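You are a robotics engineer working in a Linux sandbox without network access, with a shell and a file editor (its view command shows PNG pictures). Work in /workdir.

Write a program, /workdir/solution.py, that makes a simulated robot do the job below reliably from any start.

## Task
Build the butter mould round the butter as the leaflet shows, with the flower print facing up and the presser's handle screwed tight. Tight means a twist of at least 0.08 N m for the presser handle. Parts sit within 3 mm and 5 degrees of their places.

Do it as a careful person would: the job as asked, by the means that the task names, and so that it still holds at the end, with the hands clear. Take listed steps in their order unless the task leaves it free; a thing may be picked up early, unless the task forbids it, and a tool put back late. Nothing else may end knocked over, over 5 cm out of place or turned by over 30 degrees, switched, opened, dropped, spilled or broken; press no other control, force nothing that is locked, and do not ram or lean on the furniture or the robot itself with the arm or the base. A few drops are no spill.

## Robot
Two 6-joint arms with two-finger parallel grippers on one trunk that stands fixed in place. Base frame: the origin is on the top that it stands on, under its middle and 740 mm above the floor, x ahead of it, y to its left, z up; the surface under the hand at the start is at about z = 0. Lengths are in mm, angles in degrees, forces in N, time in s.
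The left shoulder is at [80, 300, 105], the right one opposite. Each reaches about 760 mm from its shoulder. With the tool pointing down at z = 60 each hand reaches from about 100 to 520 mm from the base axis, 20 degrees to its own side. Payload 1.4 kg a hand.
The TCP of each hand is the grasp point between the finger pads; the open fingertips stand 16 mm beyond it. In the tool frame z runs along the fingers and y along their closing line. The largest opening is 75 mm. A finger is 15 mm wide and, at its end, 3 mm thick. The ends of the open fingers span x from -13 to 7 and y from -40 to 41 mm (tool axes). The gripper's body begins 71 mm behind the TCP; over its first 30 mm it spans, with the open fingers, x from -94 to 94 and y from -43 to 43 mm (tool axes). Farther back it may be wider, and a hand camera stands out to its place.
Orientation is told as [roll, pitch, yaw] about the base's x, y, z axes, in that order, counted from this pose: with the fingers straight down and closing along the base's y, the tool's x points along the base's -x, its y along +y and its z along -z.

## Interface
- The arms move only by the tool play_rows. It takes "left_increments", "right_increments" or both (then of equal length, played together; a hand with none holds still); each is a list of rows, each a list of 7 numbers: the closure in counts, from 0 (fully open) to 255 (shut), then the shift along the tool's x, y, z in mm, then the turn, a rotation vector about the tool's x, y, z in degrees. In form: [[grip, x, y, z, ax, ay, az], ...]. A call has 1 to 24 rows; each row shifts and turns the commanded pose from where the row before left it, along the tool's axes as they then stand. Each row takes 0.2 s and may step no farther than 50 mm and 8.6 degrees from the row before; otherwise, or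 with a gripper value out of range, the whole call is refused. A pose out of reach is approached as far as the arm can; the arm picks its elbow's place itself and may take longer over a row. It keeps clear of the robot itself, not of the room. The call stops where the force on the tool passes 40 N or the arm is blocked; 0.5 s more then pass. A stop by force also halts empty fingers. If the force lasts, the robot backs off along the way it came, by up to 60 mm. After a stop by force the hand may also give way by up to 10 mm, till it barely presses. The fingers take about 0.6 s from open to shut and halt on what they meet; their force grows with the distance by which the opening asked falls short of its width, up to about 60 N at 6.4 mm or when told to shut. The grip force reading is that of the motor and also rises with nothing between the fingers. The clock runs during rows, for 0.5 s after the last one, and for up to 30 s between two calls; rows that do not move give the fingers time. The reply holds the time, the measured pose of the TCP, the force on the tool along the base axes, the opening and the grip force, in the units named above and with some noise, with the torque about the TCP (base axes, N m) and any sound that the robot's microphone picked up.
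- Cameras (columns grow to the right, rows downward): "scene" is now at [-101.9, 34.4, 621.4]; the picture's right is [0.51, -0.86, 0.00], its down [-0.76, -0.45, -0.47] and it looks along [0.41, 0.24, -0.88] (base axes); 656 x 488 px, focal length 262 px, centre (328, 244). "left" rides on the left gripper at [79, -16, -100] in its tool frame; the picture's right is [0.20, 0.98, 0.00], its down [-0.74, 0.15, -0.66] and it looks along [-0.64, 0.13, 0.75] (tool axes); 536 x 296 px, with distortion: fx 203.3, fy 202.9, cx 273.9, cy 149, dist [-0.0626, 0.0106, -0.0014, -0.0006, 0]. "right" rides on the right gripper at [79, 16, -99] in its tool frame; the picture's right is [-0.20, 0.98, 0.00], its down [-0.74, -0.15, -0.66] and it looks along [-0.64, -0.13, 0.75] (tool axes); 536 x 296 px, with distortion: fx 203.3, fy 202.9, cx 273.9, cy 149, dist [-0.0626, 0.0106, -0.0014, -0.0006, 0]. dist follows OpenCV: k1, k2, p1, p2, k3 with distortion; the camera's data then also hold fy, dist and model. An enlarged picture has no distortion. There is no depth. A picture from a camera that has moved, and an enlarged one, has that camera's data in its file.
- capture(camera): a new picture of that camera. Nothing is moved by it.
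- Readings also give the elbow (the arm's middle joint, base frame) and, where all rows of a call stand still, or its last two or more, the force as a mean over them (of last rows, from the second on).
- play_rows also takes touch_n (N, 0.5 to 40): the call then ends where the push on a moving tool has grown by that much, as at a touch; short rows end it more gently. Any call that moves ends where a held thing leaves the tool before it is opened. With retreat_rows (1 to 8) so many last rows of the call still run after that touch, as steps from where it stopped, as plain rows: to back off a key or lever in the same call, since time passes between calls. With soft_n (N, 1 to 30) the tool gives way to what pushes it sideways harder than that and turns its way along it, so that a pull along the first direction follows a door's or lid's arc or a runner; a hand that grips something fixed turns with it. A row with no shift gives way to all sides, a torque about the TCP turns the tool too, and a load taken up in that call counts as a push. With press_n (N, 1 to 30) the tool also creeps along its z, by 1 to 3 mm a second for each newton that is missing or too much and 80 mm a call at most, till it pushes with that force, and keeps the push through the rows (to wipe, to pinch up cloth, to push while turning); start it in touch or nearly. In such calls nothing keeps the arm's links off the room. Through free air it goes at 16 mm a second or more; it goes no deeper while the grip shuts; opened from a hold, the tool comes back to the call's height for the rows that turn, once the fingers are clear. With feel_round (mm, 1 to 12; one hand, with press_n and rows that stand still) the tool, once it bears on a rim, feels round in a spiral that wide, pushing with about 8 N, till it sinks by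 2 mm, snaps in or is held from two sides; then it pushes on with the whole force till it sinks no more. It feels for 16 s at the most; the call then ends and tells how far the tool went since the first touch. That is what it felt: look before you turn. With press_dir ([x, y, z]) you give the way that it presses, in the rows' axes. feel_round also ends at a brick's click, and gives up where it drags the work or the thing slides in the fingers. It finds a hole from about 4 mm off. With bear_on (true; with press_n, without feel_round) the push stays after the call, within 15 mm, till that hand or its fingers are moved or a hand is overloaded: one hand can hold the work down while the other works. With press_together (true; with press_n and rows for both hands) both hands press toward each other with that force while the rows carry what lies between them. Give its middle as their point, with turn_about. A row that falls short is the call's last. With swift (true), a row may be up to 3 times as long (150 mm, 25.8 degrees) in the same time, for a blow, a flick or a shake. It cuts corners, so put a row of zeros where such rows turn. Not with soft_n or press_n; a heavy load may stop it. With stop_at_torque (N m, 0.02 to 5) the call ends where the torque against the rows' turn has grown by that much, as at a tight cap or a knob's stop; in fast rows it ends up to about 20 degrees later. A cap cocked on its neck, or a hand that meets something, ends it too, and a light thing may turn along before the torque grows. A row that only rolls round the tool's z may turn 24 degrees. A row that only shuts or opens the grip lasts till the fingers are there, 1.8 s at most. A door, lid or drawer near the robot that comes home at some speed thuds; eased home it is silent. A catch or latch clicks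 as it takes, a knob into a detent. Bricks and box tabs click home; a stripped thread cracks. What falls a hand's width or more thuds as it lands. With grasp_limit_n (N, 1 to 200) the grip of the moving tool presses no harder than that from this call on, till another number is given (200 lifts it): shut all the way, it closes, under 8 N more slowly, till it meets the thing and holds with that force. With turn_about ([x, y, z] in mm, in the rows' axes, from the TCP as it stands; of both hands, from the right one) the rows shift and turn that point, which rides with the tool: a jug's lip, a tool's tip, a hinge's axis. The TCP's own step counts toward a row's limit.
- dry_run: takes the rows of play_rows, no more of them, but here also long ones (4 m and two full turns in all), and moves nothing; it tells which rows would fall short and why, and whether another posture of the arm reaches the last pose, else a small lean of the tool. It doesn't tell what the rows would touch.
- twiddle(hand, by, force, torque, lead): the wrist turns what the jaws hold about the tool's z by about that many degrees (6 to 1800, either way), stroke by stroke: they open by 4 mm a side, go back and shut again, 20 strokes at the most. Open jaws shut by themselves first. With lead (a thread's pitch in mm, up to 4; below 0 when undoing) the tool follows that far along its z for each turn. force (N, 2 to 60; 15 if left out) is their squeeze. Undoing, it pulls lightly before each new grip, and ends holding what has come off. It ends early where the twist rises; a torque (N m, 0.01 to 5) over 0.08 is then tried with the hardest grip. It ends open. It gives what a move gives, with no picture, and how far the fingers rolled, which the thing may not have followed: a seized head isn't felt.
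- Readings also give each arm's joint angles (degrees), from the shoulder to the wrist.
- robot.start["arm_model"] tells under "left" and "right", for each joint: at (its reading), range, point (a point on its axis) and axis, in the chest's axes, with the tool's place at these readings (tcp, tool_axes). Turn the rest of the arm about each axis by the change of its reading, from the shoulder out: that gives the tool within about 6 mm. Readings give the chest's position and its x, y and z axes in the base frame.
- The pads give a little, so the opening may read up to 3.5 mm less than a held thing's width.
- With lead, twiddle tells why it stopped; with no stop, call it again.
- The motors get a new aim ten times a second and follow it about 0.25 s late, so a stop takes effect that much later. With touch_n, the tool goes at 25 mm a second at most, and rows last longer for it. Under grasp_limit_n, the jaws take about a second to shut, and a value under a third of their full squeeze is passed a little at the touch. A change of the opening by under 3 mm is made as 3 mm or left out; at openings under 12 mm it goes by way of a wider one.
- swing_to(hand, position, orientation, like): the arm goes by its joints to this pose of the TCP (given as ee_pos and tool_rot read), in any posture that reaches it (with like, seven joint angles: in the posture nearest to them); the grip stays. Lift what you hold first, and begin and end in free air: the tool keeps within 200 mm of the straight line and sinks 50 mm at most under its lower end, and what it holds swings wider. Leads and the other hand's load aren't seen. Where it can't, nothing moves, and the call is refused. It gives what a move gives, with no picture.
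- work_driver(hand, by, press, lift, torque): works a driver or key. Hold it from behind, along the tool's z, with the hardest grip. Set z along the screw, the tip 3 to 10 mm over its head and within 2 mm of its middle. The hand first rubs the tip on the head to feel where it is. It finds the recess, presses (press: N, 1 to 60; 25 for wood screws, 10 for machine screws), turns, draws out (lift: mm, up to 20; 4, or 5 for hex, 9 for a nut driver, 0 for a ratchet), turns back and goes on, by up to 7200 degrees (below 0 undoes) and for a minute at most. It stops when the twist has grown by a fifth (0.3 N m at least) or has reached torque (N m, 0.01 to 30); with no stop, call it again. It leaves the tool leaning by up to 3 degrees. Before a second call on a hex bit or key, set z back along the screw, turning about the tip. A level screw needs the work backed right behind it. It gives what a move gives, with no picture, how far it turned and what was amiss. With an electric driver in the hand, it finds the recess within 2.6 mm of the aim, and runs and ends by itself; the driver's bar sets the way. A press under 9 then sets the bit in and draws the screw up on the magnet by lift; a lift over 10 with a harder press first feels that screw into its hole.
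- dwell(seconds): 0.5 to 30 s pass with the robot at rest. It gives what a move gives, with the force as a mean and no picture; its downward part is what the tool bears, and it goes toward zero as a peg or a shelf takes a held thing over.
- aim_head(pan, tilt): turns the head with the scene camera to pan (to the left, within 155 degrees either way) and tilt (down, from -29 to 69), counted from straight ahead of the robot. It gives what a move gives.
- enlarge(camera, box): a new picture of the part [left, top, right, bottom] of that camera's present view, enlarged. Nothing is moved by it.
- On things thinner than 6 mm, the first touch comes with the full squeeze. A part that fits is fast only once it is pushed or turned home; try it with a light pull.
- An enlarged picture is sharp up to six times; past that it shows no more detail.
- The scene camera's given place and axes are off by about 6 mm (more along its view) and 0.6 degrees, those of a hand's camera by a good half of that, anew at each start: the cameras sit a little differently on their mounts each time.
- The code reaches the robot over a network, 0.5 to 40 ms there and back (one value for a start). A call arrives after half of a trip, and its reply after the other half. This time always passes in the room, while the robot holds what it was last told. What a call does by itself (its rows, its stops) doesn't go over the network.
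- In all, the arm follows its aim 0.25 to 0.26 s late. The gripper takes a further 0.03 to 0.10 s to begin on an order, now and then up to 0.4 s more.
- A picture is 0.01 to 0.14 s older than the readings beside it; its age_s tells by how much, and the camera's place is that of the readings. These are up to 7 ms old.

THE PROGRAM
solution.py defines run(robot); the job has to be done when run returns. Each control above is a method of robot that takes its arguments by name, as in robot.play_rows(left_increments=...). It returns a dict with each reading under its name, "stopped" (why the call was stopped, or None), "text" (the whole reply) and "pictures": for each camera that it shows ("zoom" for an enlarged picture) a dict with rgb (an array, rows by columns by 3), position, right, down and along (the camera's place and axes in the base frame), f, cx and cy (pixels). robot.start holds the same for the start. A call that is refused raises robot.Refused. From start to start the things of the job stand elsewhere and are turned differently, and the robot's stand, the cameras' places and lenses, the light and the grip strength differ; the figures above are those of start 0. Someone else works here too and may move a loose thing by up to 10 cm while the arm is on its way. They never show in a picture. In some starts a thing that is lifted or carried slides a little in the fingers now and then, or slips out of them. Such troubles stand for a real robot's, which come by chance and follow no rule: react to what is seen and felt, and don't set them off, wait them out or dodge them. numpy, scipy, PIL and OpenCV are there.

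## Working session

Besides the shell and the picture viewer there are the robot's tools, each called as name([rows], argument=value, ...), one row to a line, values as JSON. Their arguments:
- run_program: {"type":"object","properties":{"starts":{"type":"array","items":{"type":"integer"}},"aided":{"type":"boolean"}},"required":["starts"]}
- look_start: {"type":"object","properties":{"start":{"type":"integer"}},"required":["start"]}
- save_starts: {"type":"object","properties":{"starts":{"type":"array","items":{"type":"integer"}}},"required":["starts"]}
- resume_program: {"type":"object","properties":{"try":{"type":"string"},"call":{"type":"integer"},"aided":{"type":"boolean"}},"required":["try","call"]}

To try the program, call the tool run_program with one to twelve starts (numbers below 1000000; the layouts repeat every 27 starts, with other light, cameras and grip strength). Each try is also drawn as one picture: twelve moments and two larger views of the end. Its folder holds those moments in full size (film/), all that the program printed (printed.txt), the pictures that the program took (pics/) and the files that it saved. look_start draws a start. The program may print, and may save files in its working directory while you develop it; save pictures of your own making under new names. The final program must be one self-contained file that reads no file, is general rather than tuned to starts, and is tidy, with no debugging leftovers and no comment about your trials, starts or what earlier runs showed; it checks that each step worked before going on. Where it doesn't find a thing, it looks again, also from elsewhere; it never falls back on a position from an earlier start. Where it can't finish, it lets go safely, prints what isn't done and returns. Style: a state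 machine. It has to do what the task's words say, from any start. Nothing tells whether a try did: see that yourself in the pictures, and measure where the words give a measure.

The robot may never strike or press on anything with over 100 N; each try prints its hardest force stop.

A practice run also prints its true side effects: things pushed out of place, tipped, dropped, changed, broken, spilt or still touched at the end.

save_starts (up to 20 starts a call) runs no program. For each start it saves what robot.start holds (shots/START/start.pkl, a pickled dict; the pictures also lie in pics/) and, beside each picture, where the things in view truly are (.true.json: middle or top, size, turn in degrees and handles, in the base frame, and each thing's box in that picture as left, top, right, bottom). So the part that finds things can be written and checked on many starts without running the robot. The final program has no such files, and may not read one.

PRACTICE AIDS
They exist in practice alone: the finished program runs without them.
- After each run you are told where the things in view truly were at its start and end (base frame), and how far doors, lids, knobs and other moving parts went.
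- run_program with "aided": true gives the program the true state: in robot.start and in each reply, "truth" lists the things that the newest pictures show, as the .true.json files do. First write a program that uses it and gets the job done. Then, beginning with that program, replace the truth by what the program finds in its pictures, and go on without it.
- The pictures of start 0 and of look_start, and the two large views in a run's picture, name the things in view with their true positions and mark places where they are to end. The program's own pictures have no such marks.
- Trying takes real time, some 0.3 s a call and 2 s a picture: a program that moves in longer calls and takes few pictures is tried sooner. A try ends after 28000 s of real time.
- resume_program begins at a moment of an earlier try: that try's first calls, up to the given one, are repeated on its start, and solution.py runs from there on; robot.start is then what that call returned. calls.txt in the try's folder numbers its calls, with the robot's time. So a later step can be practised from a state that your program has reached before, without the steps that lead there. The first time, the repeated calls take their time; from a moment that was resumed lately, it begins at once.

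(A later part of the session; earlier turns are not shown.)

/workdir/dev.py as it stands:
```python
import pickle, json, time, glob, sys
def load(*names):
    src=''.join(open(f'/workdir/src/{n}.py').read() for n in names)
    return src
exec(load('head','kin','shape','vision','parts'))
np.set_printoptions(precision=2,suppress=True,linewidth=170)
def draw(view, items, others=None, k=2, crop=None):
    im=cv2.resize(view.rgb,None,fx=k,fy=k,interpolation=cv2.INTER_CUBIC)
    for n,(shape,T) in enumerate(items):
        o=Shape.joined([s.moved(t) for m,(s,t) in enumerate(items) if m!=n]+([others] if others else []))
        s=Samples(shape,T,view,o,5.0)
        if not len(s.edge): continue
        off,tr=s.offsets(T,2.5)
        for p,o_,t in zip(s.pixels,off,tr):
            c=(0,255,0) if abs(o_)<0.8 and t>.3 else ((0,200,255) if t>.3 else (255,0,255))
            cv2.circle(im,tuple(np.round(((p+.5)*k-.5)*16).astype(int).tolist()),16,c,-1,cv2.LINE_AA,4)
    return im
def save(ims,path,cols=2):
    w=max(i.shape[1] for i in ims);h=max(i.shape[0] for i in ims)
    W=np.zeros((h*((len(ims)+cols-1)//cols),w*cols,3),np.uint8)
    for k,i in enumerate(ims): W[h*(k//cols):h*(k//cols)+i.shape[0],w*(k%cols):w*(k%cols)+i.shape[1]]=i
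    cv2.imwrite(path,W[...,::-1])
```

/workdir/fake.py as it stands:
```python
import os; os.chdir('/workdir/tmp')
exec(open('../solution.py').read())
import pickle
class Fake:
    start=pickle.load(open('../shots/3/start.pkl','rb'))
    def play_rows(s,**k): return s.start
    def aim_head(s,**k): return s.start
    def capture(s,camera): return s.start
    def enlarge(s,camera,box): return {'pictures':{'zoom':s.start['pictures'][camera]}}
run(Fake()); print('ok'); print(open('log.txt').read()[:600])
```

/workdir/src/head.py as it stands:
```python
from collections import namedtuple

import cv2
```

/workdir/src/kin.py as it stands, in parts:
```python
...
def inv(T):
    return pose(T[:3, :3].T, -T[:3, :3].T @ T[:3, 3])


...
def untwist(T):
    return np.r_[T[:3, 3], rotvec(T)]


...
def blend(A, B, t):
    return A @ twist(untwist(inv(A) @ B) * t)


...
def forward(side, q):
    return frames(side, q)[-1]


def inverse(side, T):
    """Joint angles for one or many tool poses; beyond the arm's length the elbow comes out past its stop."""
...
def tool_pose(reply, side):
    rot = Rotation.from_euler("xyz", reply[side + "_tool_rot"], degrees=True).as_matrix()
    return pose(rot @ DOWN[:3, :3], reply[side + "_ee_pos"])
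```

```bash
cd /workdir; ls runs/007_start3 runs/007_start3/film runs/003_start3/pics | head -60; python3 - <<'E'
from PIL import Image
ids=[1,2,5,8,9,13,17,20,24]
W=Image.new('RGB',(492*3,366*3))
for k,i in enumerate(ids):
    W.paste(Image.open(f'shots/{i}/pics/000_scene.png').convert('RGB').resize((492,366),Image.LANCZOS),(492*(k%3),366*(k//3)))
W.save('tmp/a.png')
E
```

```text
runs/003_start3/pics:
000_left.json
000_left.png
000_right.json
000_right.png
000_scene.json
000_scene.png
001_zoom.json
001_zoom.png
002_zoom.json
002_zoom.png
003_zoom.json
003_zoom.png
004_zoom.json
004_zoom.png
005_zoom.json
005_zoom.png
006_zoom.json
006_zoom.png
007_zoom.json
007_zoom.png
008_zoom.json
008_zoom.png

runs/007_start3:
calls.txt
film
film.png
log.txt
pics
printed.txt
shots.pkl
solution.py

runs/007_start3/film:
00_0s.png
01_6s.png
02_16s.png
03_32s.png
04_44s.png
05_62s.png
06_76s.png
07_92s.png
08_104s.png
09_124s.png
10_142s.png
11_150s.png
```

View /workdir/tmp/a.png

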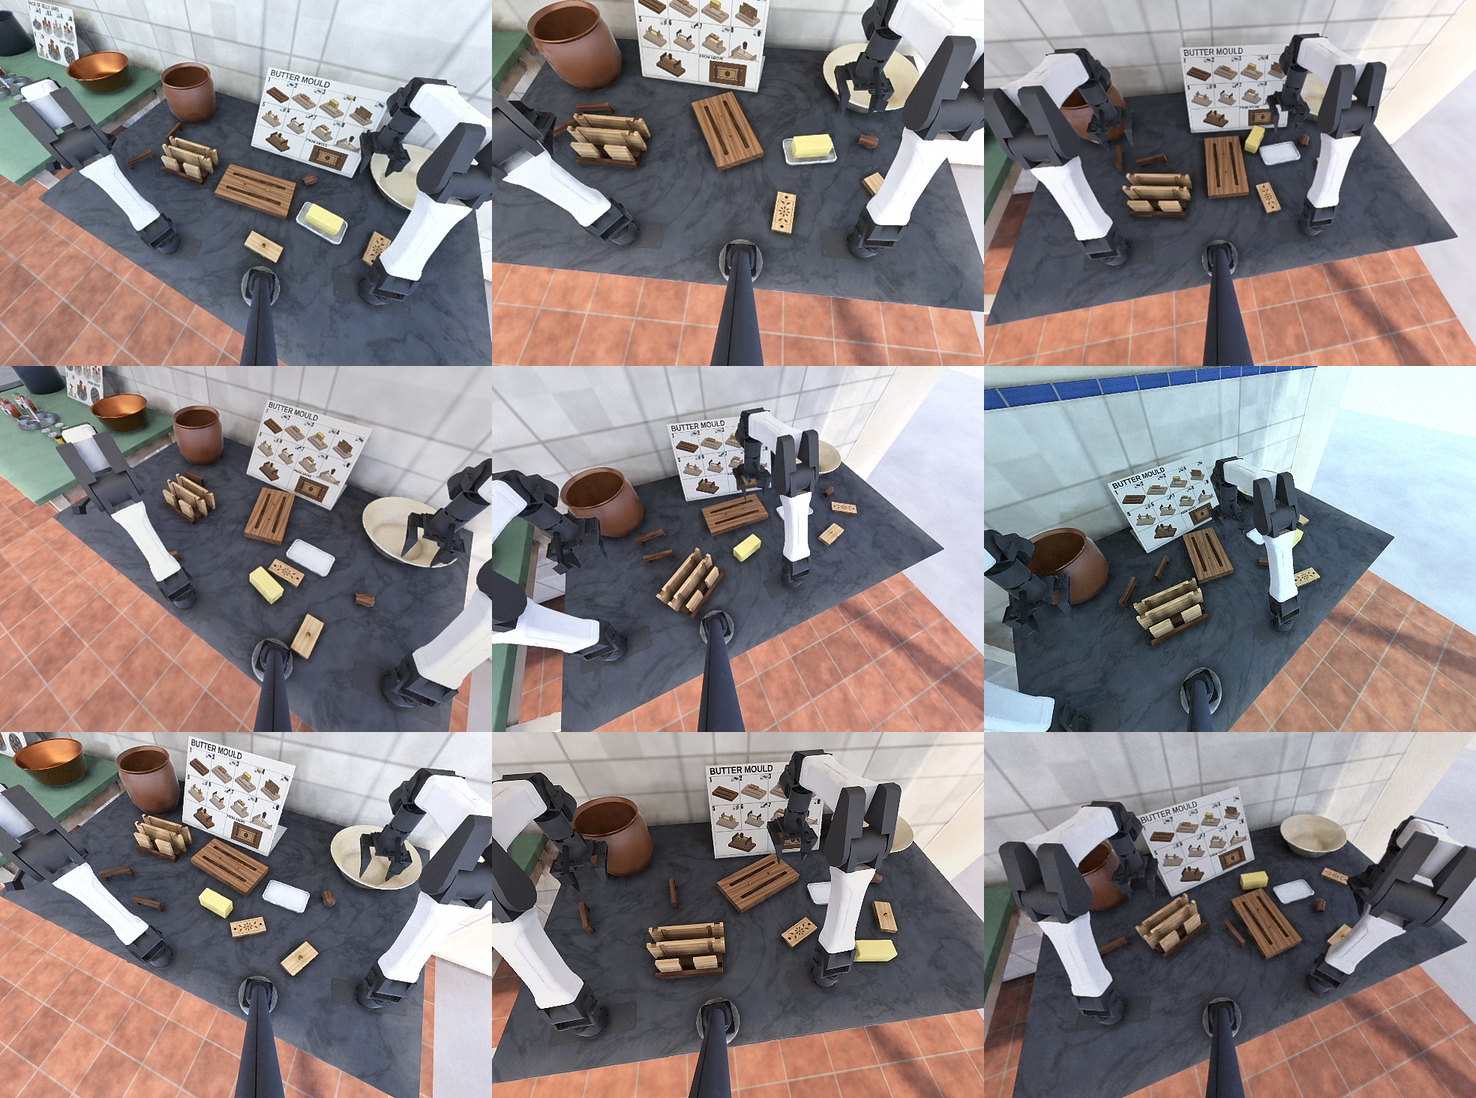

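```bash
cd /workdir; cat > src/arm.py <<'E'


# ---------------------------------------------------------------- driving an arm

class Arm:
    """One arm: what it is told, where it reads, and how far its soft joints trail their aim."""

    def __init__(self, robot, side):
        self.robot, self.side, self.reply = robot, side, robot.start
        self.q = inverse(side, tool_pose(robot.start, side))
        self.aim, self.way, self.grip = self.q.copy(), np.zeros(6), 0
        self.lag = np.c_[np.zeros(6), DRAG]
        self.lag_cov = np.array([np.diag([d, 0.4 * d]) ** 2 for d in DRAG])

    def reading(self, name):
        return self.reply[f"{self.side}_{name}"]

    def take(self, reply):
        self.reply = reply
        self.q = inverse(self.side, tool_pose(reply, self.side))

    def play(self, aims, **options):
        """One row to each set of joint angles; False if the robot stopped on the way."""
        poses = forward(self.side, np.r_[[self.aim], aims])
        rows = []
        for A, B in zip(poses, poses[1:]):
            step = untwist(inv(A) @ B)
            parts = int(max(np.linalg.norm(step[:3]) / 49, np.linalg.norm(step[3:]) / 8.5)) + 1
            stops = [blend(A, B, k / parts) for k in range(parts + 1)]
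            rows += [[self.grip, *untwist(inv(a) @ b).tolist()] for a, b in zip(stops, stops[1:])]
        self.aim = np.array(aims[-1])
        for first in range(0, len(rows), 24):
            self.take(self.robot.play_rows(**{self.side + "_increments": rows[first:first + 24]}, **options))
            if self.reply["stopped"]:
                self.aim, self.way = self.q + self.lag[:, 0], np.zeros(6)
                return False
        return True

    def leading(self, path):
        """Aims that lie ahead of the path by each joint's sag and friction."""
        aims, anchor = [], self.q.copy()
        for q in path:
            moves = np.abs(q - anchor) > 0.15 * DRAG
            self.way = np.where(moves, np.sign(q - anchor), self.way)
            anchor = np.where(moves, q, anchor)
            aims.append(q + self.lag[:, 0] + self.way * self.lag[:, 1])
        return aims

    def follow(self, path, speed=1.0, free=True):
        """Ease along joint angles; a move through free air also teaches the joints' lag."""
        path = np.r_[[self.q], path]
        poses = forward(self.side, path)
        steps = np.array([untwist(inv(A) @ B) for A, B in zip(poses, poses[1:])])
        cost = np.maximum(np.linalg.norm(steps[:, :3], axis=1) / 40, np.linalg.norm(steps[:, 3:], axis=1) / 7) / speed
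        along = np.r_[0, np.cumsum(cost + 1e-9)]
        count = np.arange(int(along[-1] + 2.2))
        pace = np.cumsum(np.minimum(np.minimum(count + 1, count[::-1] + 0.6) / 2.5, 1.0))
        rows = np.stack([np.interp(pace / pace[-1] * along[-1], along, joint) for joint in path.T], 1)
        before = self.q
        done = self.play(self.leading(rows))
        if done and free:
            self.learn(before)
        return done

    def learn(self, before):
        travel = min(np.linalg.norm(self.q - before) / 40, 1.5)
        for j in range(6):
            self.lag_cov[j] += np.diag([0.6, 0.2]) ** 2 * DRAG[j] ** 2 * (travel ** 2 + 0.02)
            if abs(self.q[j] - before[j]) > 0.15 * DRAG[j]:
                h = np.array([1.0, self.way[j]])
                gain = self.lag_cov[j] @ h / (h @ self.lag_cov[j] @ h + (0.15 * DRAG[j]) ** 2)
                self.lag[j] += gain * (self.aim[j] - self.q[j] - h @ self.lag[j])
                self.lag_cov[j] -= np.outer(gain, h @ self.lag_cov[j])
        self.lag[:, 1] = np.clip(self.lag[:, 1], 0.2 * DRAG, 2.5 * DRAG)

    def swing(self, stops, speed=1.0):
        """Through sets of joint angles, straight in the joints."""
        stops = [self.q, *stops]
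        return self.follow(np.concatenate([between(a, b, 3.0)[1:] for a, b in zip(stops, stops[1:])]), speed)

    def fingers(self, opening, **options):
        self.grip = int(np.clip(round(255 * (1 - opening / 75)), 0, 255))
        return self.play([self.aim], **options)


def between(a, b, step):
    return np.linspace(a, b, int(np.abs(np.subtract(b, a)).max() / step) + 2)


DRAG = np.array([0.3, 0.7, 0.7, 0.5, 0.5, 0.5])
E
cat > src/x3.py <<'E'
import pickle
LOG = open("log.txt", "w")
np.set_printoptions(precision=2, suppress=True, linewidth=170)
def P(*a): print(*a, file=LOG, flush=True)
def run(robot):
    S={}
    for side,s in (('left',1),('right',-1)):
        a=Arm(robot,side); P(side,a.q)
        up=a.q.copy(); up[1]-=35
        a.swing([up,[-10*s,-5,85,20,0,0]]); P(a.q,a.aim-a.q,a.reply['stopped'])
        for o in (75,25):
            a.fingers(o)
            r=robot.capture(camera=side); S[side+str(o)]=r
        a.fingers(75)
        a.swing([[135*s,-5,85,20,0,0],[135*s,45,35,60,0,0]]); P(a.q,a.aim-a.q,a.reply['stopped'])
    r=robot.capture(camera='scene'); S['start']=r
    r=robot.aim_head(pan=robot.start['head pan, tilt'][0],tilt=58)
    S['wide']=robot.capture(camera='scene')
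    for i in range(3):
        for j in range(3):
            S[i,j]=robot.enlarge(camera='scene',box=[j*656/3,i*488/3,(j+1)*656/3,(i+1)*488/3])['pictures']['zoom']
    pickle.dump(S,open('shots.pkl','wb'))
E
cat src/head.py src/kin.py src/arm.py src/x3.py > solution.py; python3 fake.py; python3 - <<'E'
import pickle,json
for i in range(27):
    s=pickle.load(open(f'/workdir/shots/{i}/start.pkl','rb'))
    n=len(json.load(open(f'/workdir/shots/{i}/pics/000_scene.true.json'))['things'])
    print(i,n,s['head pan, tilt'],[round(v) for v in s['left_ee_pos']],[round(v) for v in s['right_ee_pos']],round(s['pictures']['scene']['f']),end=' | ' if i%2==0 else '\n')
E
```

```text
ok
left [-0.52 25.27 76.68 79.15 -0.51 -0.52]
[-0.52 25.27 76.68 79.15 -0.51 -0.52] [ -9.78 -29.57   9.02 -59.65   1.01   1.02] None
[-0.52 25.27 76.68 79.15 -0.51 -0.52] [135.82  20.43 -42.38 -18.65   1.01   1.02] None
right [ 0.54 26.4  73.84 81.75  0.43  0.74]
[ 0.54 26.4  73.84 81.75  0.43  0.74] [  9.76 -30.7   11.86 -62.25  -0.93  -1.24] None
[ 0.54 26.4  73.84 81.75  0.43  0.74] [-135.84   19.3   -39.54  -21.25   -0.93   -1.24] None

0 15 [30.7, 61.7] [397, 296, 102] [396, -295, 119] 262 | 1 15 [12.5, 55.3] [223, 616, 110] [397, -295, 119] 271
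2 15 [3.1, 63.8] [196, 525, 114] [396, -295, 120] 328 | 3 15 [-2.5, 58.0] [396, 295, 112] [397, -295, 118] 296
4 16 [-2.4, 62.8] [394, 295, 114] [397, -295, 118] 323 | 5 16 [-8.9, 59.8] [398, 295, 113] [396, -295, 119] 258
6 15 [28.4, 60.5] [397, 294, 108] [396, -295, 119] 279 | 7 15 [-14.5, 49.6] [304, 295, 135] [398, -295, 126] 263
8 14 [23.2, 55.8] [189, 630, 112] [396, -295, 119] 284 | 9 15 [-21.8, 59.2] [305, 296, 135] [398, -296, 119] 245
10 15 [-23.9, 58.0] [305, 296, 124] [397, -294, 118] 293 | 11 16 [-19.7, 61.2] [396, 296, 112] [396, -295, 119] 280
12 15 [21.8, 62.6] [190, 630, 110] [397, -295, 119] 250 | 13 15 [-26.7, 47.8] [306, 296, 118] [397, -295, 119] 261
14 16 [-13.6, 55.8] [396, 295, 113] [398, -296, 119] 334 | 15 16 [-8.9, 56.9] [398, 295, 114] [395, -295, 120] 330
16 15 [13.3, 51.9] [210, 621, 110] [396, -295, 118] 328 | 17 14 [10.7, 61.0] [189, 630, 110] [396, -296, 119] 283
18 16 [-22.6, 53.7] [304, 296, 126] [397, -295, 118] 262 | 19 16 [8.5, 63.5] [396, 295, 110] [397, -295, 118] 253
20 16 [-12.1, 56.6] [397, 295, 128] [396, -295, 132] 299 | 21 16 [-0.8, 58.8] [395, 295, 112] [397, -295, 118] 277
22 16 [5.3, 51.9] [396, 296, 113] [397, -295, 119] 330 | 23 14 [23.6, 58.4] [188, 629, 111] [397, -295, 119] 257
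24 15 [-8.0, 55.0] [388, 220, 122] [229, -504, 118] 266 | 25 16 [-23.6, 61.2] [398, 295, 114] [396, -295, 119] 255
26 15 [37.8, 61.1] [396, 295, 112] [396, -295, 118] 248 | 
```

run_program(starts=[0,8,9,13,14,17,22,24], aided=true)

```text
start 0: the program ran to its end; ended at 31 s after 28 calls; force stops 0; side effects: none; picture: runs/008_start0/film.png
truly, at the start (base frame, mm): butter mould base middle [431.0, 371.0, 18.0], turned -9.0 degrees; flower print plate middle [83.0, 105.0, 6.0], turned -102.0 degrees; chilled butter block middle [480.0, 195.0, 24.0], turned -103.0 degrees; grooved side board middle [220.0, 466.0, 46.0], turned -122.0 degrees; end board middle [118.0, 475.0, 42.0], turned -32.0 degrees; clamping yoke middle [367.0, 770.0, 21.0], turned 70.0 degrees; grooved side board middle [181.0, 490.0, 46.0], turned -122.0 degrees; end board middle [167.0, 554.0, 42.0], turned -32.0 degrees; clamping yoke middle [242.0, 655.0, 21.0], turned -59.0 degrees; presser plate middle [168.0, -52.0, 15.0], turned 24.0 degrees; presser handle middle [343.0, -37.0, 17.0], turned -58.0 degrees; milk setting bowl middle [538.0, -160.0, 42.0], turned -94.0 degrees; butter saucer middle [311.0, 88.0, 6.0], turned -94.0 degrees; leaflet middle [682.0, 300.0, 133.0], turned -94.0 degrees; board rack middle [181.0, 490.0, 11.0], turned -122.0 degrees
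truly, at the end (base frame, mm): butter mould base middle [431.0, 371.0, 18.0], turned -9.0 degrees; flower print plate middle [83.0, 105.0, 6.0], turned -102.0 degrees; chilled butter block middle [480.0, 195.0, 24.0], turned -103.0 degrees; grooved side board middle [220.0, 466.0, 46.0], turned -122.0 degrees; end board middle [118.0, 475.0, 42.0], turned -32.0 degrees; clamping yoke middle [367.0, 770.0, 21.0], turned 70.0 degrees; grooved side board middle [181.0, 490.0, 46.0], turned -122.0 degrees; end board middle [167.0, 554.0, 42.0], turned -32.0 degrees; clamping yoke middle [242.0, 655.0, 21.0], turned -59.0 degrees; presser plate middle [168.0, -52.0, 15.0], turned 24.0 degrees; presser handle middle [343.0, -37.0, 17.0], turned -58.0 degrees

start 8: the program ran to its end; ended at 32 s after 28 calls; force stops 0; side effects: none; picture: runs/008_start8/film.png
truly, at the start (base frame, mm): butter mould base middle [492.0, 172.0, 18.0], turned -175.0 degrees; flower print plate middle [267.0, 42.0, 6.0], turned -102.0 degrees; chilled butter block middle [192.0, 86.0, 24.0], turned 63.0 degrees; grooved side board middle [461.0, 492.0, 46.0], turned -105.0 degrees; end board middle [360.0, 470.0, 42.0], turned -15.0 degrees; clamping yoke middle [148.0, 438.0, 21.0], turned -141.0 degrees; grooved side board middle [417.0, 504.0, 46.0], turned -105.0 degrees; end board middle [385.0, 561.0, 42.0], turned -15.0 degrees; clamping yoke middle [558.0, 560.0, 21.0], turned 168.0 degrees; presser plate middle [100.0, -71.0, 15.0], turned -11.0 degrees; presser handle middle [265.0, -203.0, 17.0], turned 8.0 degrees; milk setting bowl middle [550.0, -294.0, 42.0], turned -102.0 degrees; board rack middle [417.0, 504.0, 11.0], turned -105.0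 degrees; butter saucer middle [359.0, -18.0, 6.0], turned -102.0 degrees
truly, at the end (base frame, mm): butter mould base middle [492.0, 172.0, 18.0], turned -175.0 degrees; flower print plate middle [267.0, 42.0, 6.0], turned -102.0 degrees; chilled butter block middle [192.0, 86.0, 24.0], turned 63.0 degrees; grooved side board middle [461.0, 492.0, 46.0], turned -105.0 degrees; end board middle [360.0, 470.0, 42.0], turned -15.0 degrees; clamping yoke middle [148.0, 438.0, 21.0], turned -141.0 degrees; grooved side board middle [417.0, 504.0, 46.0], turned -105.0 degrees; end board middle [385.0, 561.0, 42.0], turned -15.0 degrees; clamping yoke middle [558.0, 560.0, 21.0], turned 168.0 degrees; presser plate middle [100.0, -71.0, 15.0], turned -11.0 degrees; presser handle middle [265.0, -203.0, 17.0], turned 8.0 degrees

start 9: the program ran to its end; ended at 31 s after 28 calls; force stops 0; side effects: none; picture: runs/008_start9/film.png
truly, at the start (base frame, mm): butter mould base middle [420.0, -217.0, 18.0], turned -89.0 degrees; flower print plate middle [280.0, -700.0, 6.0], turned 57.0 degrees; chilled butter block middle [233.0, -198.0, 24.0], turned -69.0 degrees; grooved side board middle [200.0, 59.0, 46.0], turned -52.0 degrees; end board middle [156.0, -35.0, 42.0], turned 38.0 degrees; clamping yoke middle [418.0, 142.0, 21.0], turned -174.0 degrees; grooved side board middle [163.0, 31.0, 46.0], turned -52.0 degrees; end board middle [98.0, 40.0, 42.0], turned 38.0 degrees; clamping yoke middle [316.0, 124.0, 21.0], turned -6.0 degrees; presser plate middle [177.0, -556.0, 15.0], turned -69.0 degrees; presser handle middle [390.0, -689.0, 17.0], turned 26.0 degrees; butter saucer middle [346.0, -479.0, 6.0], turned -87.0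 degrees; leaflet middle [649.0, -256.0, 133.0], turned -98.0 degrees; cream crock middle [567.0, 253.0, 97.0], turned -87.0 degrees; board rack middle [163.0, 31.0, 11.0], turned -52.0 degrees
truly, at the end (base frame, mm): butter mould base middle [420.0, -217.0, 18.0], turned -89.0 degrees; flower print plate middle [280.0, -700.0, 6.0], turned 57.0 degrees; chilled butter block middle [233.0, -198.0, 24.0], turned -69.0 degrees; grooved side board middle [200.0, 59.0, 46.0], turned -52.0 degrees; end board middle [156.0, -35.0, 42.0], turned 38.0 degrees; clamping yoke middle [418.0, 142.0, 21.0], turned -174.0 degrees; grooved side board middle [163.0, 31.0, 46.0], turned -52.0 degrees; end board middle [98.0, 40.0, 42.0], turned 38.0 degrees; clamping yoke middle [316.0, 124.0, 21.0], turned -6.0 degrees; presser plate middle [177.0, -556.0, 15.0], turned -69.0 degrees; presser handle middle [390.0, -689.0, 17.0], turned 26.0 degrees

start 13: the program ran to its end; ended at 30 s after 28 calls; force stops 0; side effects: none; picture: runs/008_start13/film.png
truly, at the start (base frame, mm): butter mould base middle [441.0, -189.0, 18.0], turned 176.0 degrees; flower print plate middle [163.0, -484.0, 6.0], turned -93.0 degrees; chilled butter block middle [339.0, -558.0, 24.0], turned -69.0 degrees; grooved side board middle [288.0, 6.0, 46.0], turned -88.0 degrees; end board middle [198.0, -45.0, 42.0], turned 2.0 degrees; clamping yoke middle [385.0, 126.0, 21.0], turned -122.0 degrees; grooved side board middle [242.0, 4.0, 46.0], turned -88.0 degrees; end board middle [194.0, 49.0, 42.0], turned 2.0 degrees; clamping yoke middle [436.0, -4.0, 21.0], turned -127.0 degrees; presser plate middle [462.0, -694.0, 15.0], turned -171.0 degrees; presser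 handle middle [289.0, -388.0, 17.0], turned -32.0 degrees; cream crock middle [517.0, 284.0, 97.0], turned -76.0 degrees; butter saucer middle [443.0, -477.0, 6.0], turned -76.0 degrees; board rack middle [242.0, 4.0, 11.0], turned -88.0 degrees; leaflet middle [706.0, -142.0, 133.0], turned -75.0 degrees
truly, at the end (base frame, mm): butter mould base middle [441.0, -189.0, 18.0], turned 176.0 degrees; flower print plate middle [163.0, -484.0, 6.0], turned -93.0 degrees; chilled butter block middle [339.0, -558.0, 24.0], turned -69.0 degrees; grooved side board middle [288.0, 6.0, 46.0], turned -88.0 degrees; end board middle [198.0, -45.0, 42.0], turned 2.0 degrees; clamping yoke middle [385.0, 126.0, 21.0], turned -122.0 degrees; grooved side board middle [242.0, 4.0, 46.0], turned -88.0 degrees; end board middle [194.0, 49.0, 42.0], turned 2.0 degrees; clamping yoke middle [436.0, -4.0, 21.0], turned -127.0 degrees; presser plate middle [462.0, -694.0, 15.0], turned -171.0 degrees; presser handle middle [289.0, -388.0, 17.0], turned -32.0 degrees

start 14: the program ran to its end; ended at 31 s after 28 calls; force stops 0; side effects: none; picture: runs/008_start14/film.png
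truly, at the start (base frame, mm): butter mould base middle [437.0, -196.0, 18.0], turned -98.0 degrees; flower print plate middle [155.0, -169.0, 6.0], turned 27.0 degrees; chilled butter block middle [129.0, -476.0, 24.0], turned 40.0 degrees; grooved side board middle [343.0, 79.0, 46.0], turned -86.0 degrees; end board middle [254.0, 26.0, 42.0], turned 4.0 degrees; clamping yoke middle [166.0, 204.0, 21.0], turned 170.0 degrees; grooved side board middle [297.0, 76.0, 46.0], turned -86.0 degrees; end board middle [248.0, 119.0, 42.0], turned 4.0 degrees; clamping yoke middle [261.0, 307.0, 21.0], turned -121.0 degrees; presser plate middle [200.0, -672.0, 15.0], turned -131.0 degrees; presser handle middle [312.0, -591.0, 17.0], turned -149.0 degrees; butter saucer middle [342.0, -439.0, 6.0], turned -90.0 degrees; cream crock middle [598.0, 280.0, 97.0], turned -90.0 degrees; board rack middle [297.0, 76.0, 11.0], turned -86.0 degrees; leaflet middle [656.0, -126.0, 133.0], turned -92.0 degrees; milk setting bowl middle [587.0, -670.0, 42.0], turned -90.0 degrees
truly, at the end (base frame, mm): butter mould base middle [437.0, -196.0, 18.0], turned -98.0 degrees; flower print plate middle [155.0, -169.0, 6.0], turned 27.0 degrees; chilled butter block middle [129.0, -476.0, 24.0], turned 40.0 degrees; grooved side board middle [343.0, 79.0, 46.0], turned -86.0 degrees; end board middle [254.0, 26.0, 42.0], turned 4.0 degrees; clamping yoke middle [166.0, 204.0, 21.0], turned 170.0 degrees; grooved side board middle [297.0, 76.0, 46.0], turned -86.0 degrees; end board middle [248.0, 119.0, 42.0], turned 4.0 degrees; clamping yoke middle [261.0, 307.0, 21.0], turned -121.0 degrees; presser plate middle [200.0, -672.0, 15.0], turned -131.0 degrees; presser handle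 middle [312.0, -591.0, 17.0], turned -149.0 degrees

start 17: the program ran to its end; ended at 32 s after 28 calls; force stops 0; side effects: none; picture: runs/008_start17/film.png
truly, at the start (base frame, mm): butter mould base middle [442.0, 178.0, 18.0], turned 64.0 degrees; flower print plate middle [205.0, 63.0, 6.0], turned -67.0 degrees; chilled butter block middle [265.0, 182.0, 24.0], turned -112.0 degrees; grooved side board middle [553.0, 455.0, 46.0], turned -101.0 degrees; end board middle [454.0, 427.0, 42.0], turned -11.0 degrees; clamping yoke middle [321.0, 567.0, 21.0], turned 27.0 degrees; grooved side board middle [508.0, 464.0, 46.0], turned -101.0 degrees; end board middle [472.0, 519.0, 42.0], turned -11.0 degrees; clamping yoke middle [221.0, 404.0, 21.0], turned 173.0 degrees; presser plate middle [130.0, -106.0, 15.0], turned 139.0 degrees; presser handle middle [357.0, -189.0, 17.0], turned -71.0 degrees; milk setting bowl middle [531.0, -328.0, 42.0], turned -104.0 degrees; butter saucer middle [348.0, -46.0, 6.0], turned -104.0 degrees; board rack middle [508.0, 464.0, 11.0], turned -101.0 degrees
truly, at the end (base frame, mm): butter mould base middle [442.0, 178.0, 18.0], turned 64.0 degrees; flower print plate middle [205.0, 63.0, 6.0], turned -67.0 degrees; chilled butter block middle [265.0, 182.0, 24.0], turned -112.0 degrees; grooved side board middle [553.0, 455.0, 46.0], turned -101.0 degrees; end board middle [454.0, 427.0, 42.0], turned -11.0 degrees; clamping yoke middle [321.0, 567.0, 21.0], turned 27.0 degrees; grooved side board middle [508.0, 464.0, 46.0], turned -101.0 degrees; end board middle [472.0, 519.0, 42.0], turned -11.0 degrees; clamping yoke middle [221.0, 404.0, 21.0], turned 173.0 degrees;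 presser plate middle [130.0, -106.0, 15.0], turned 139.0 degrees; presser handle middle [357.0, -189.0, 17.0], turned -71.0 degrees

start 22: the program ran to its end; ended at 31 s after 28 calls; force stops 0; side effects: none; picture: runs/008_start22/film.png
truly, at the start (base frame, mm): butter mould base middle [400.0, 23.0, 18.0], turned -24.0 degrees; flower print plate middle [169.0, -34.0, 6.0], turned 66.0 degrees; chilled butter block middle [302.0, -450.0, 24.0], turned -4.0 degrees; grooved side board middle [417.0, 279.0, 46.0], turned -103.0 degrees; end board middle [317.0, 254.0, 42.0], turned -13.0 degrees; clamping yoke middle [188.0, 468.0, 21.0], turned -31.0 degrees; grooved side board middle [372.0, 290.0, 46.0], turned -103.0 degrees; end board middle [338.0, 346.0, 42.0], turned -13.0 degrees; clamping yoke middle [332.0, 486.0, 21.0], turned 177.0 degrees; presser plate middle [189.0, -320.0, 15.0], turned -72.0 degrees; presser handle middle [287.0, -364.0, 17.0], turned 173.0 degrees; board rack middle [372.0, 290.0, 11.0], turned -103.0 degrees; butter saucer middle [347.0, -240.0, 6.0], turned -90.0 degrees; milk setting bowl middle [593.0, -469.0, 42.0], turned -90.0 degrees; cream crock middle [599.0, 481.0, 97.0], turned -90.0 degrees; leaflet middle [686.0, -25.0, 133.0], turned -91.0 degrees
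truly, at the end (base frame, mm): butter mould base middle [400.0, 23.0, 18.0], turned -24.0 degrees; flower print plate middle [169.0, -34.0, 6.0], turned 66.0 degrees; chilled butter block middle [302.0, -450.0, 24.0], turned -4.0 degrees; grooved side board middle [417.0, 279.0, 46.0], turned -103.0 degrees; end board middle [317.0, 254.0, 42.0], turned -13.0 degrees; clamping yoke middle [188.0, 468.0, 21.0], turned -31.0 degrees; grooved side board middle [372.0, 290.0, 46.0], turned -103.0 degrees; end board middle [338.0, 346.0, 42.0], turned -13.0 degrees; clamping yoke middle [332.0, 486.0, 21.0], turned 177.0 degrees; presser plate middle [189.0, -320.0, 15.0], turned -72.0 degrees; presser handle middle [287.0, -364.0, 17.0], turned 173.0 degrees

start 24: the program ran to its end; ended at 31 s after 28 calls; force stops 0; side effects: none; picture: runs/008_start24/film.png
truly, at the start (base frame, mm): butter mould base middle [300.0, -186.0, 18.0], turned 18.0 degrees; flower print plate middle [487.0, -554.0, 6.0], turned -133.0 degrees; chilled butter block middle [494.0, -190.0, 24.0], turned -86.0 degrees; grooved side board middle [343.0, 160.0, 46.0], turned -52.0 degrees; end board middle [300.0, 66.0, 42.0], turned 38.0 degrees; clamping yoke middle [254.0, -71.0, 21.0], turned 117.0 degrees; grooved side board middle [307.0, 131.0, 46.0], turned -52.0 degrees; end board middle [242.0, 140.0, 42.0], turned 38.0 degrees; clamping yoke middle [258.0, 335.0, 21.0], turned -156.0 degrees; presser plate middle [195.0, -441.0, 15.0], turned 123.0 degrees; presser handle middle [336.0, -418.0, 17.0], turned 73.0 degrees; board rack middle [307.0, 131.0, 11.0], turned -52.0 degrees; cream crock middle [522.0, 414.0, 97.0], turned -78.0 degrees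; butter saucer middle [428.0, -344.0, 6.0], turned -78.0 degrees; leaflet middle [646.0, 2.0, 133.0], turned -64.0 degrees
truly, at the end (base frame, mm): butter mould base middle [300.0, -186.0, 18.0], turned 18.0 degrees; flower print plate middle [487.0, -554.0, 6.0], turned -133.0 degrees; chilled butter block middle [494.0, -190.0, 24.0], turned -86.0 degrees; grooved side board middle [343.0, 160.0, 46.0], turned -52.0 degrees; end board middle [300.0, 66.0, 42.0], turned 38.0 degrees; clamping yoke middle [254.0, -71.0, 21.0], turned 117.0 degrees; grooved side board middle [307.0, 131.0, 46.0], turned -52.0 degrees; end board middle [242.0, 140.0, 42.0], turned 38.0 degrees; clamping yoke middle [258.0, 335.0, 21.0], turned -156.0 degrees; presser plate middle [195.0, -441.0, 15.0], turned 123.0 degrees; presser handle middle [336.0, -418.0, 17.0], turned 73.0 degrees
```

```bash
cd /workdir; ls runs; cat runs/*start8/log.txt runs/*start24/log.txt
```

```text
003_start3
004_start4
005_start3
006_start3
007_start3
008_start0
008_start13
008_start14
008_start17
008_start22
008_start24
008_start8
008_start9
left [62.05 21.75 81.66 75.98  0.55 61.76]
[-10.17  -4.73  85.27  20.46  -0.23  -0.05] [-0.13  0.43  0.43 -0.96 -0.27 -0.45] None
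[135.28  44.28  35.26  59.25   0.95   0.29] [ 0.15  1.15 -1.16  0.91 -0.27  0.25] None
right [ 0.5  26.49 73.69 82.12  0.52  0.6 ]
[10.12 -4.88 85.45 20.22 -0.34 -0.15] [ 0.18  0.58  0.25 -0.72 -0.16 -0.35] None
[-135.61   44.74   33.93   59.83    0.21    0.66] [ 0.22  0.84  0.03  0.5  -0.38 -0.05] None
left [-11.87  25.11  74.67  81.04  -0.48 -11.77]
[-9.65 -4.84 85.22 20.32  0.26  0.12] [-0.05  0.54  0.48 -0.82  0.24  0.38] None
[134.96  44.32  35.52  59.45  -0.39  -0.71] [-0.01  1.22 -1.38  0.81 -0.31  0.12] None
right [-43.7    5.16 100.78  74.14  -0.21 -43.5 ]
[ 9.93 -5.01 85.52 19.88  0.68  0.13] [ 0.37  0.71 -1.22 -0.38 -0.18  0.37] None
[-135.42   44.81   34.37   60.02   -0.73   -0.32] [ 0.17  0.9  -0.59  0.57 -0.28 -0.28] None
```

```bash
cd /workdir; cat > tmp/v.py <<'E'
exec(open('dev.py').read())
ims=[]
for n in (0,8,9,13,14,24):
    S=pickle.load(open(f'runs/008_start{n}/shots.pkl','rb'))
    ims.append(cv2.resize(S['wide']['pictures']['scene']['rgb'],(492,366),interpolation=cv2.INTER_AREA))
for n,k in ((0,'left75'),(9,'right25'),(13,'left25')):
    S=pickle.load(open(f'runs/008_start{n}/shots.pkl','rb'))
    ims.append(cv2.resize(S[k]['pictures'][k[:-2]]['rgb'],(492,272),interpolation=cv2.INTER_AREA))
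save(ims,'tmp/a.png',3)
print(len(S['wide']['truth']), S['wide']['truth'][0] if isinstance(S['wide']['truth'],list) else S['wide']['truth'].keys())
E
python3 tmp/v.py
```

```text
11 {'name': 'butter mould base', 'centre': [441.0, -189.0, 18.0], 'size': [260.0, 140.0, 35.0], 'yaw': 176.0, 'tilt': 0, 'foot_top_z': [0.0, 35.0]}
```

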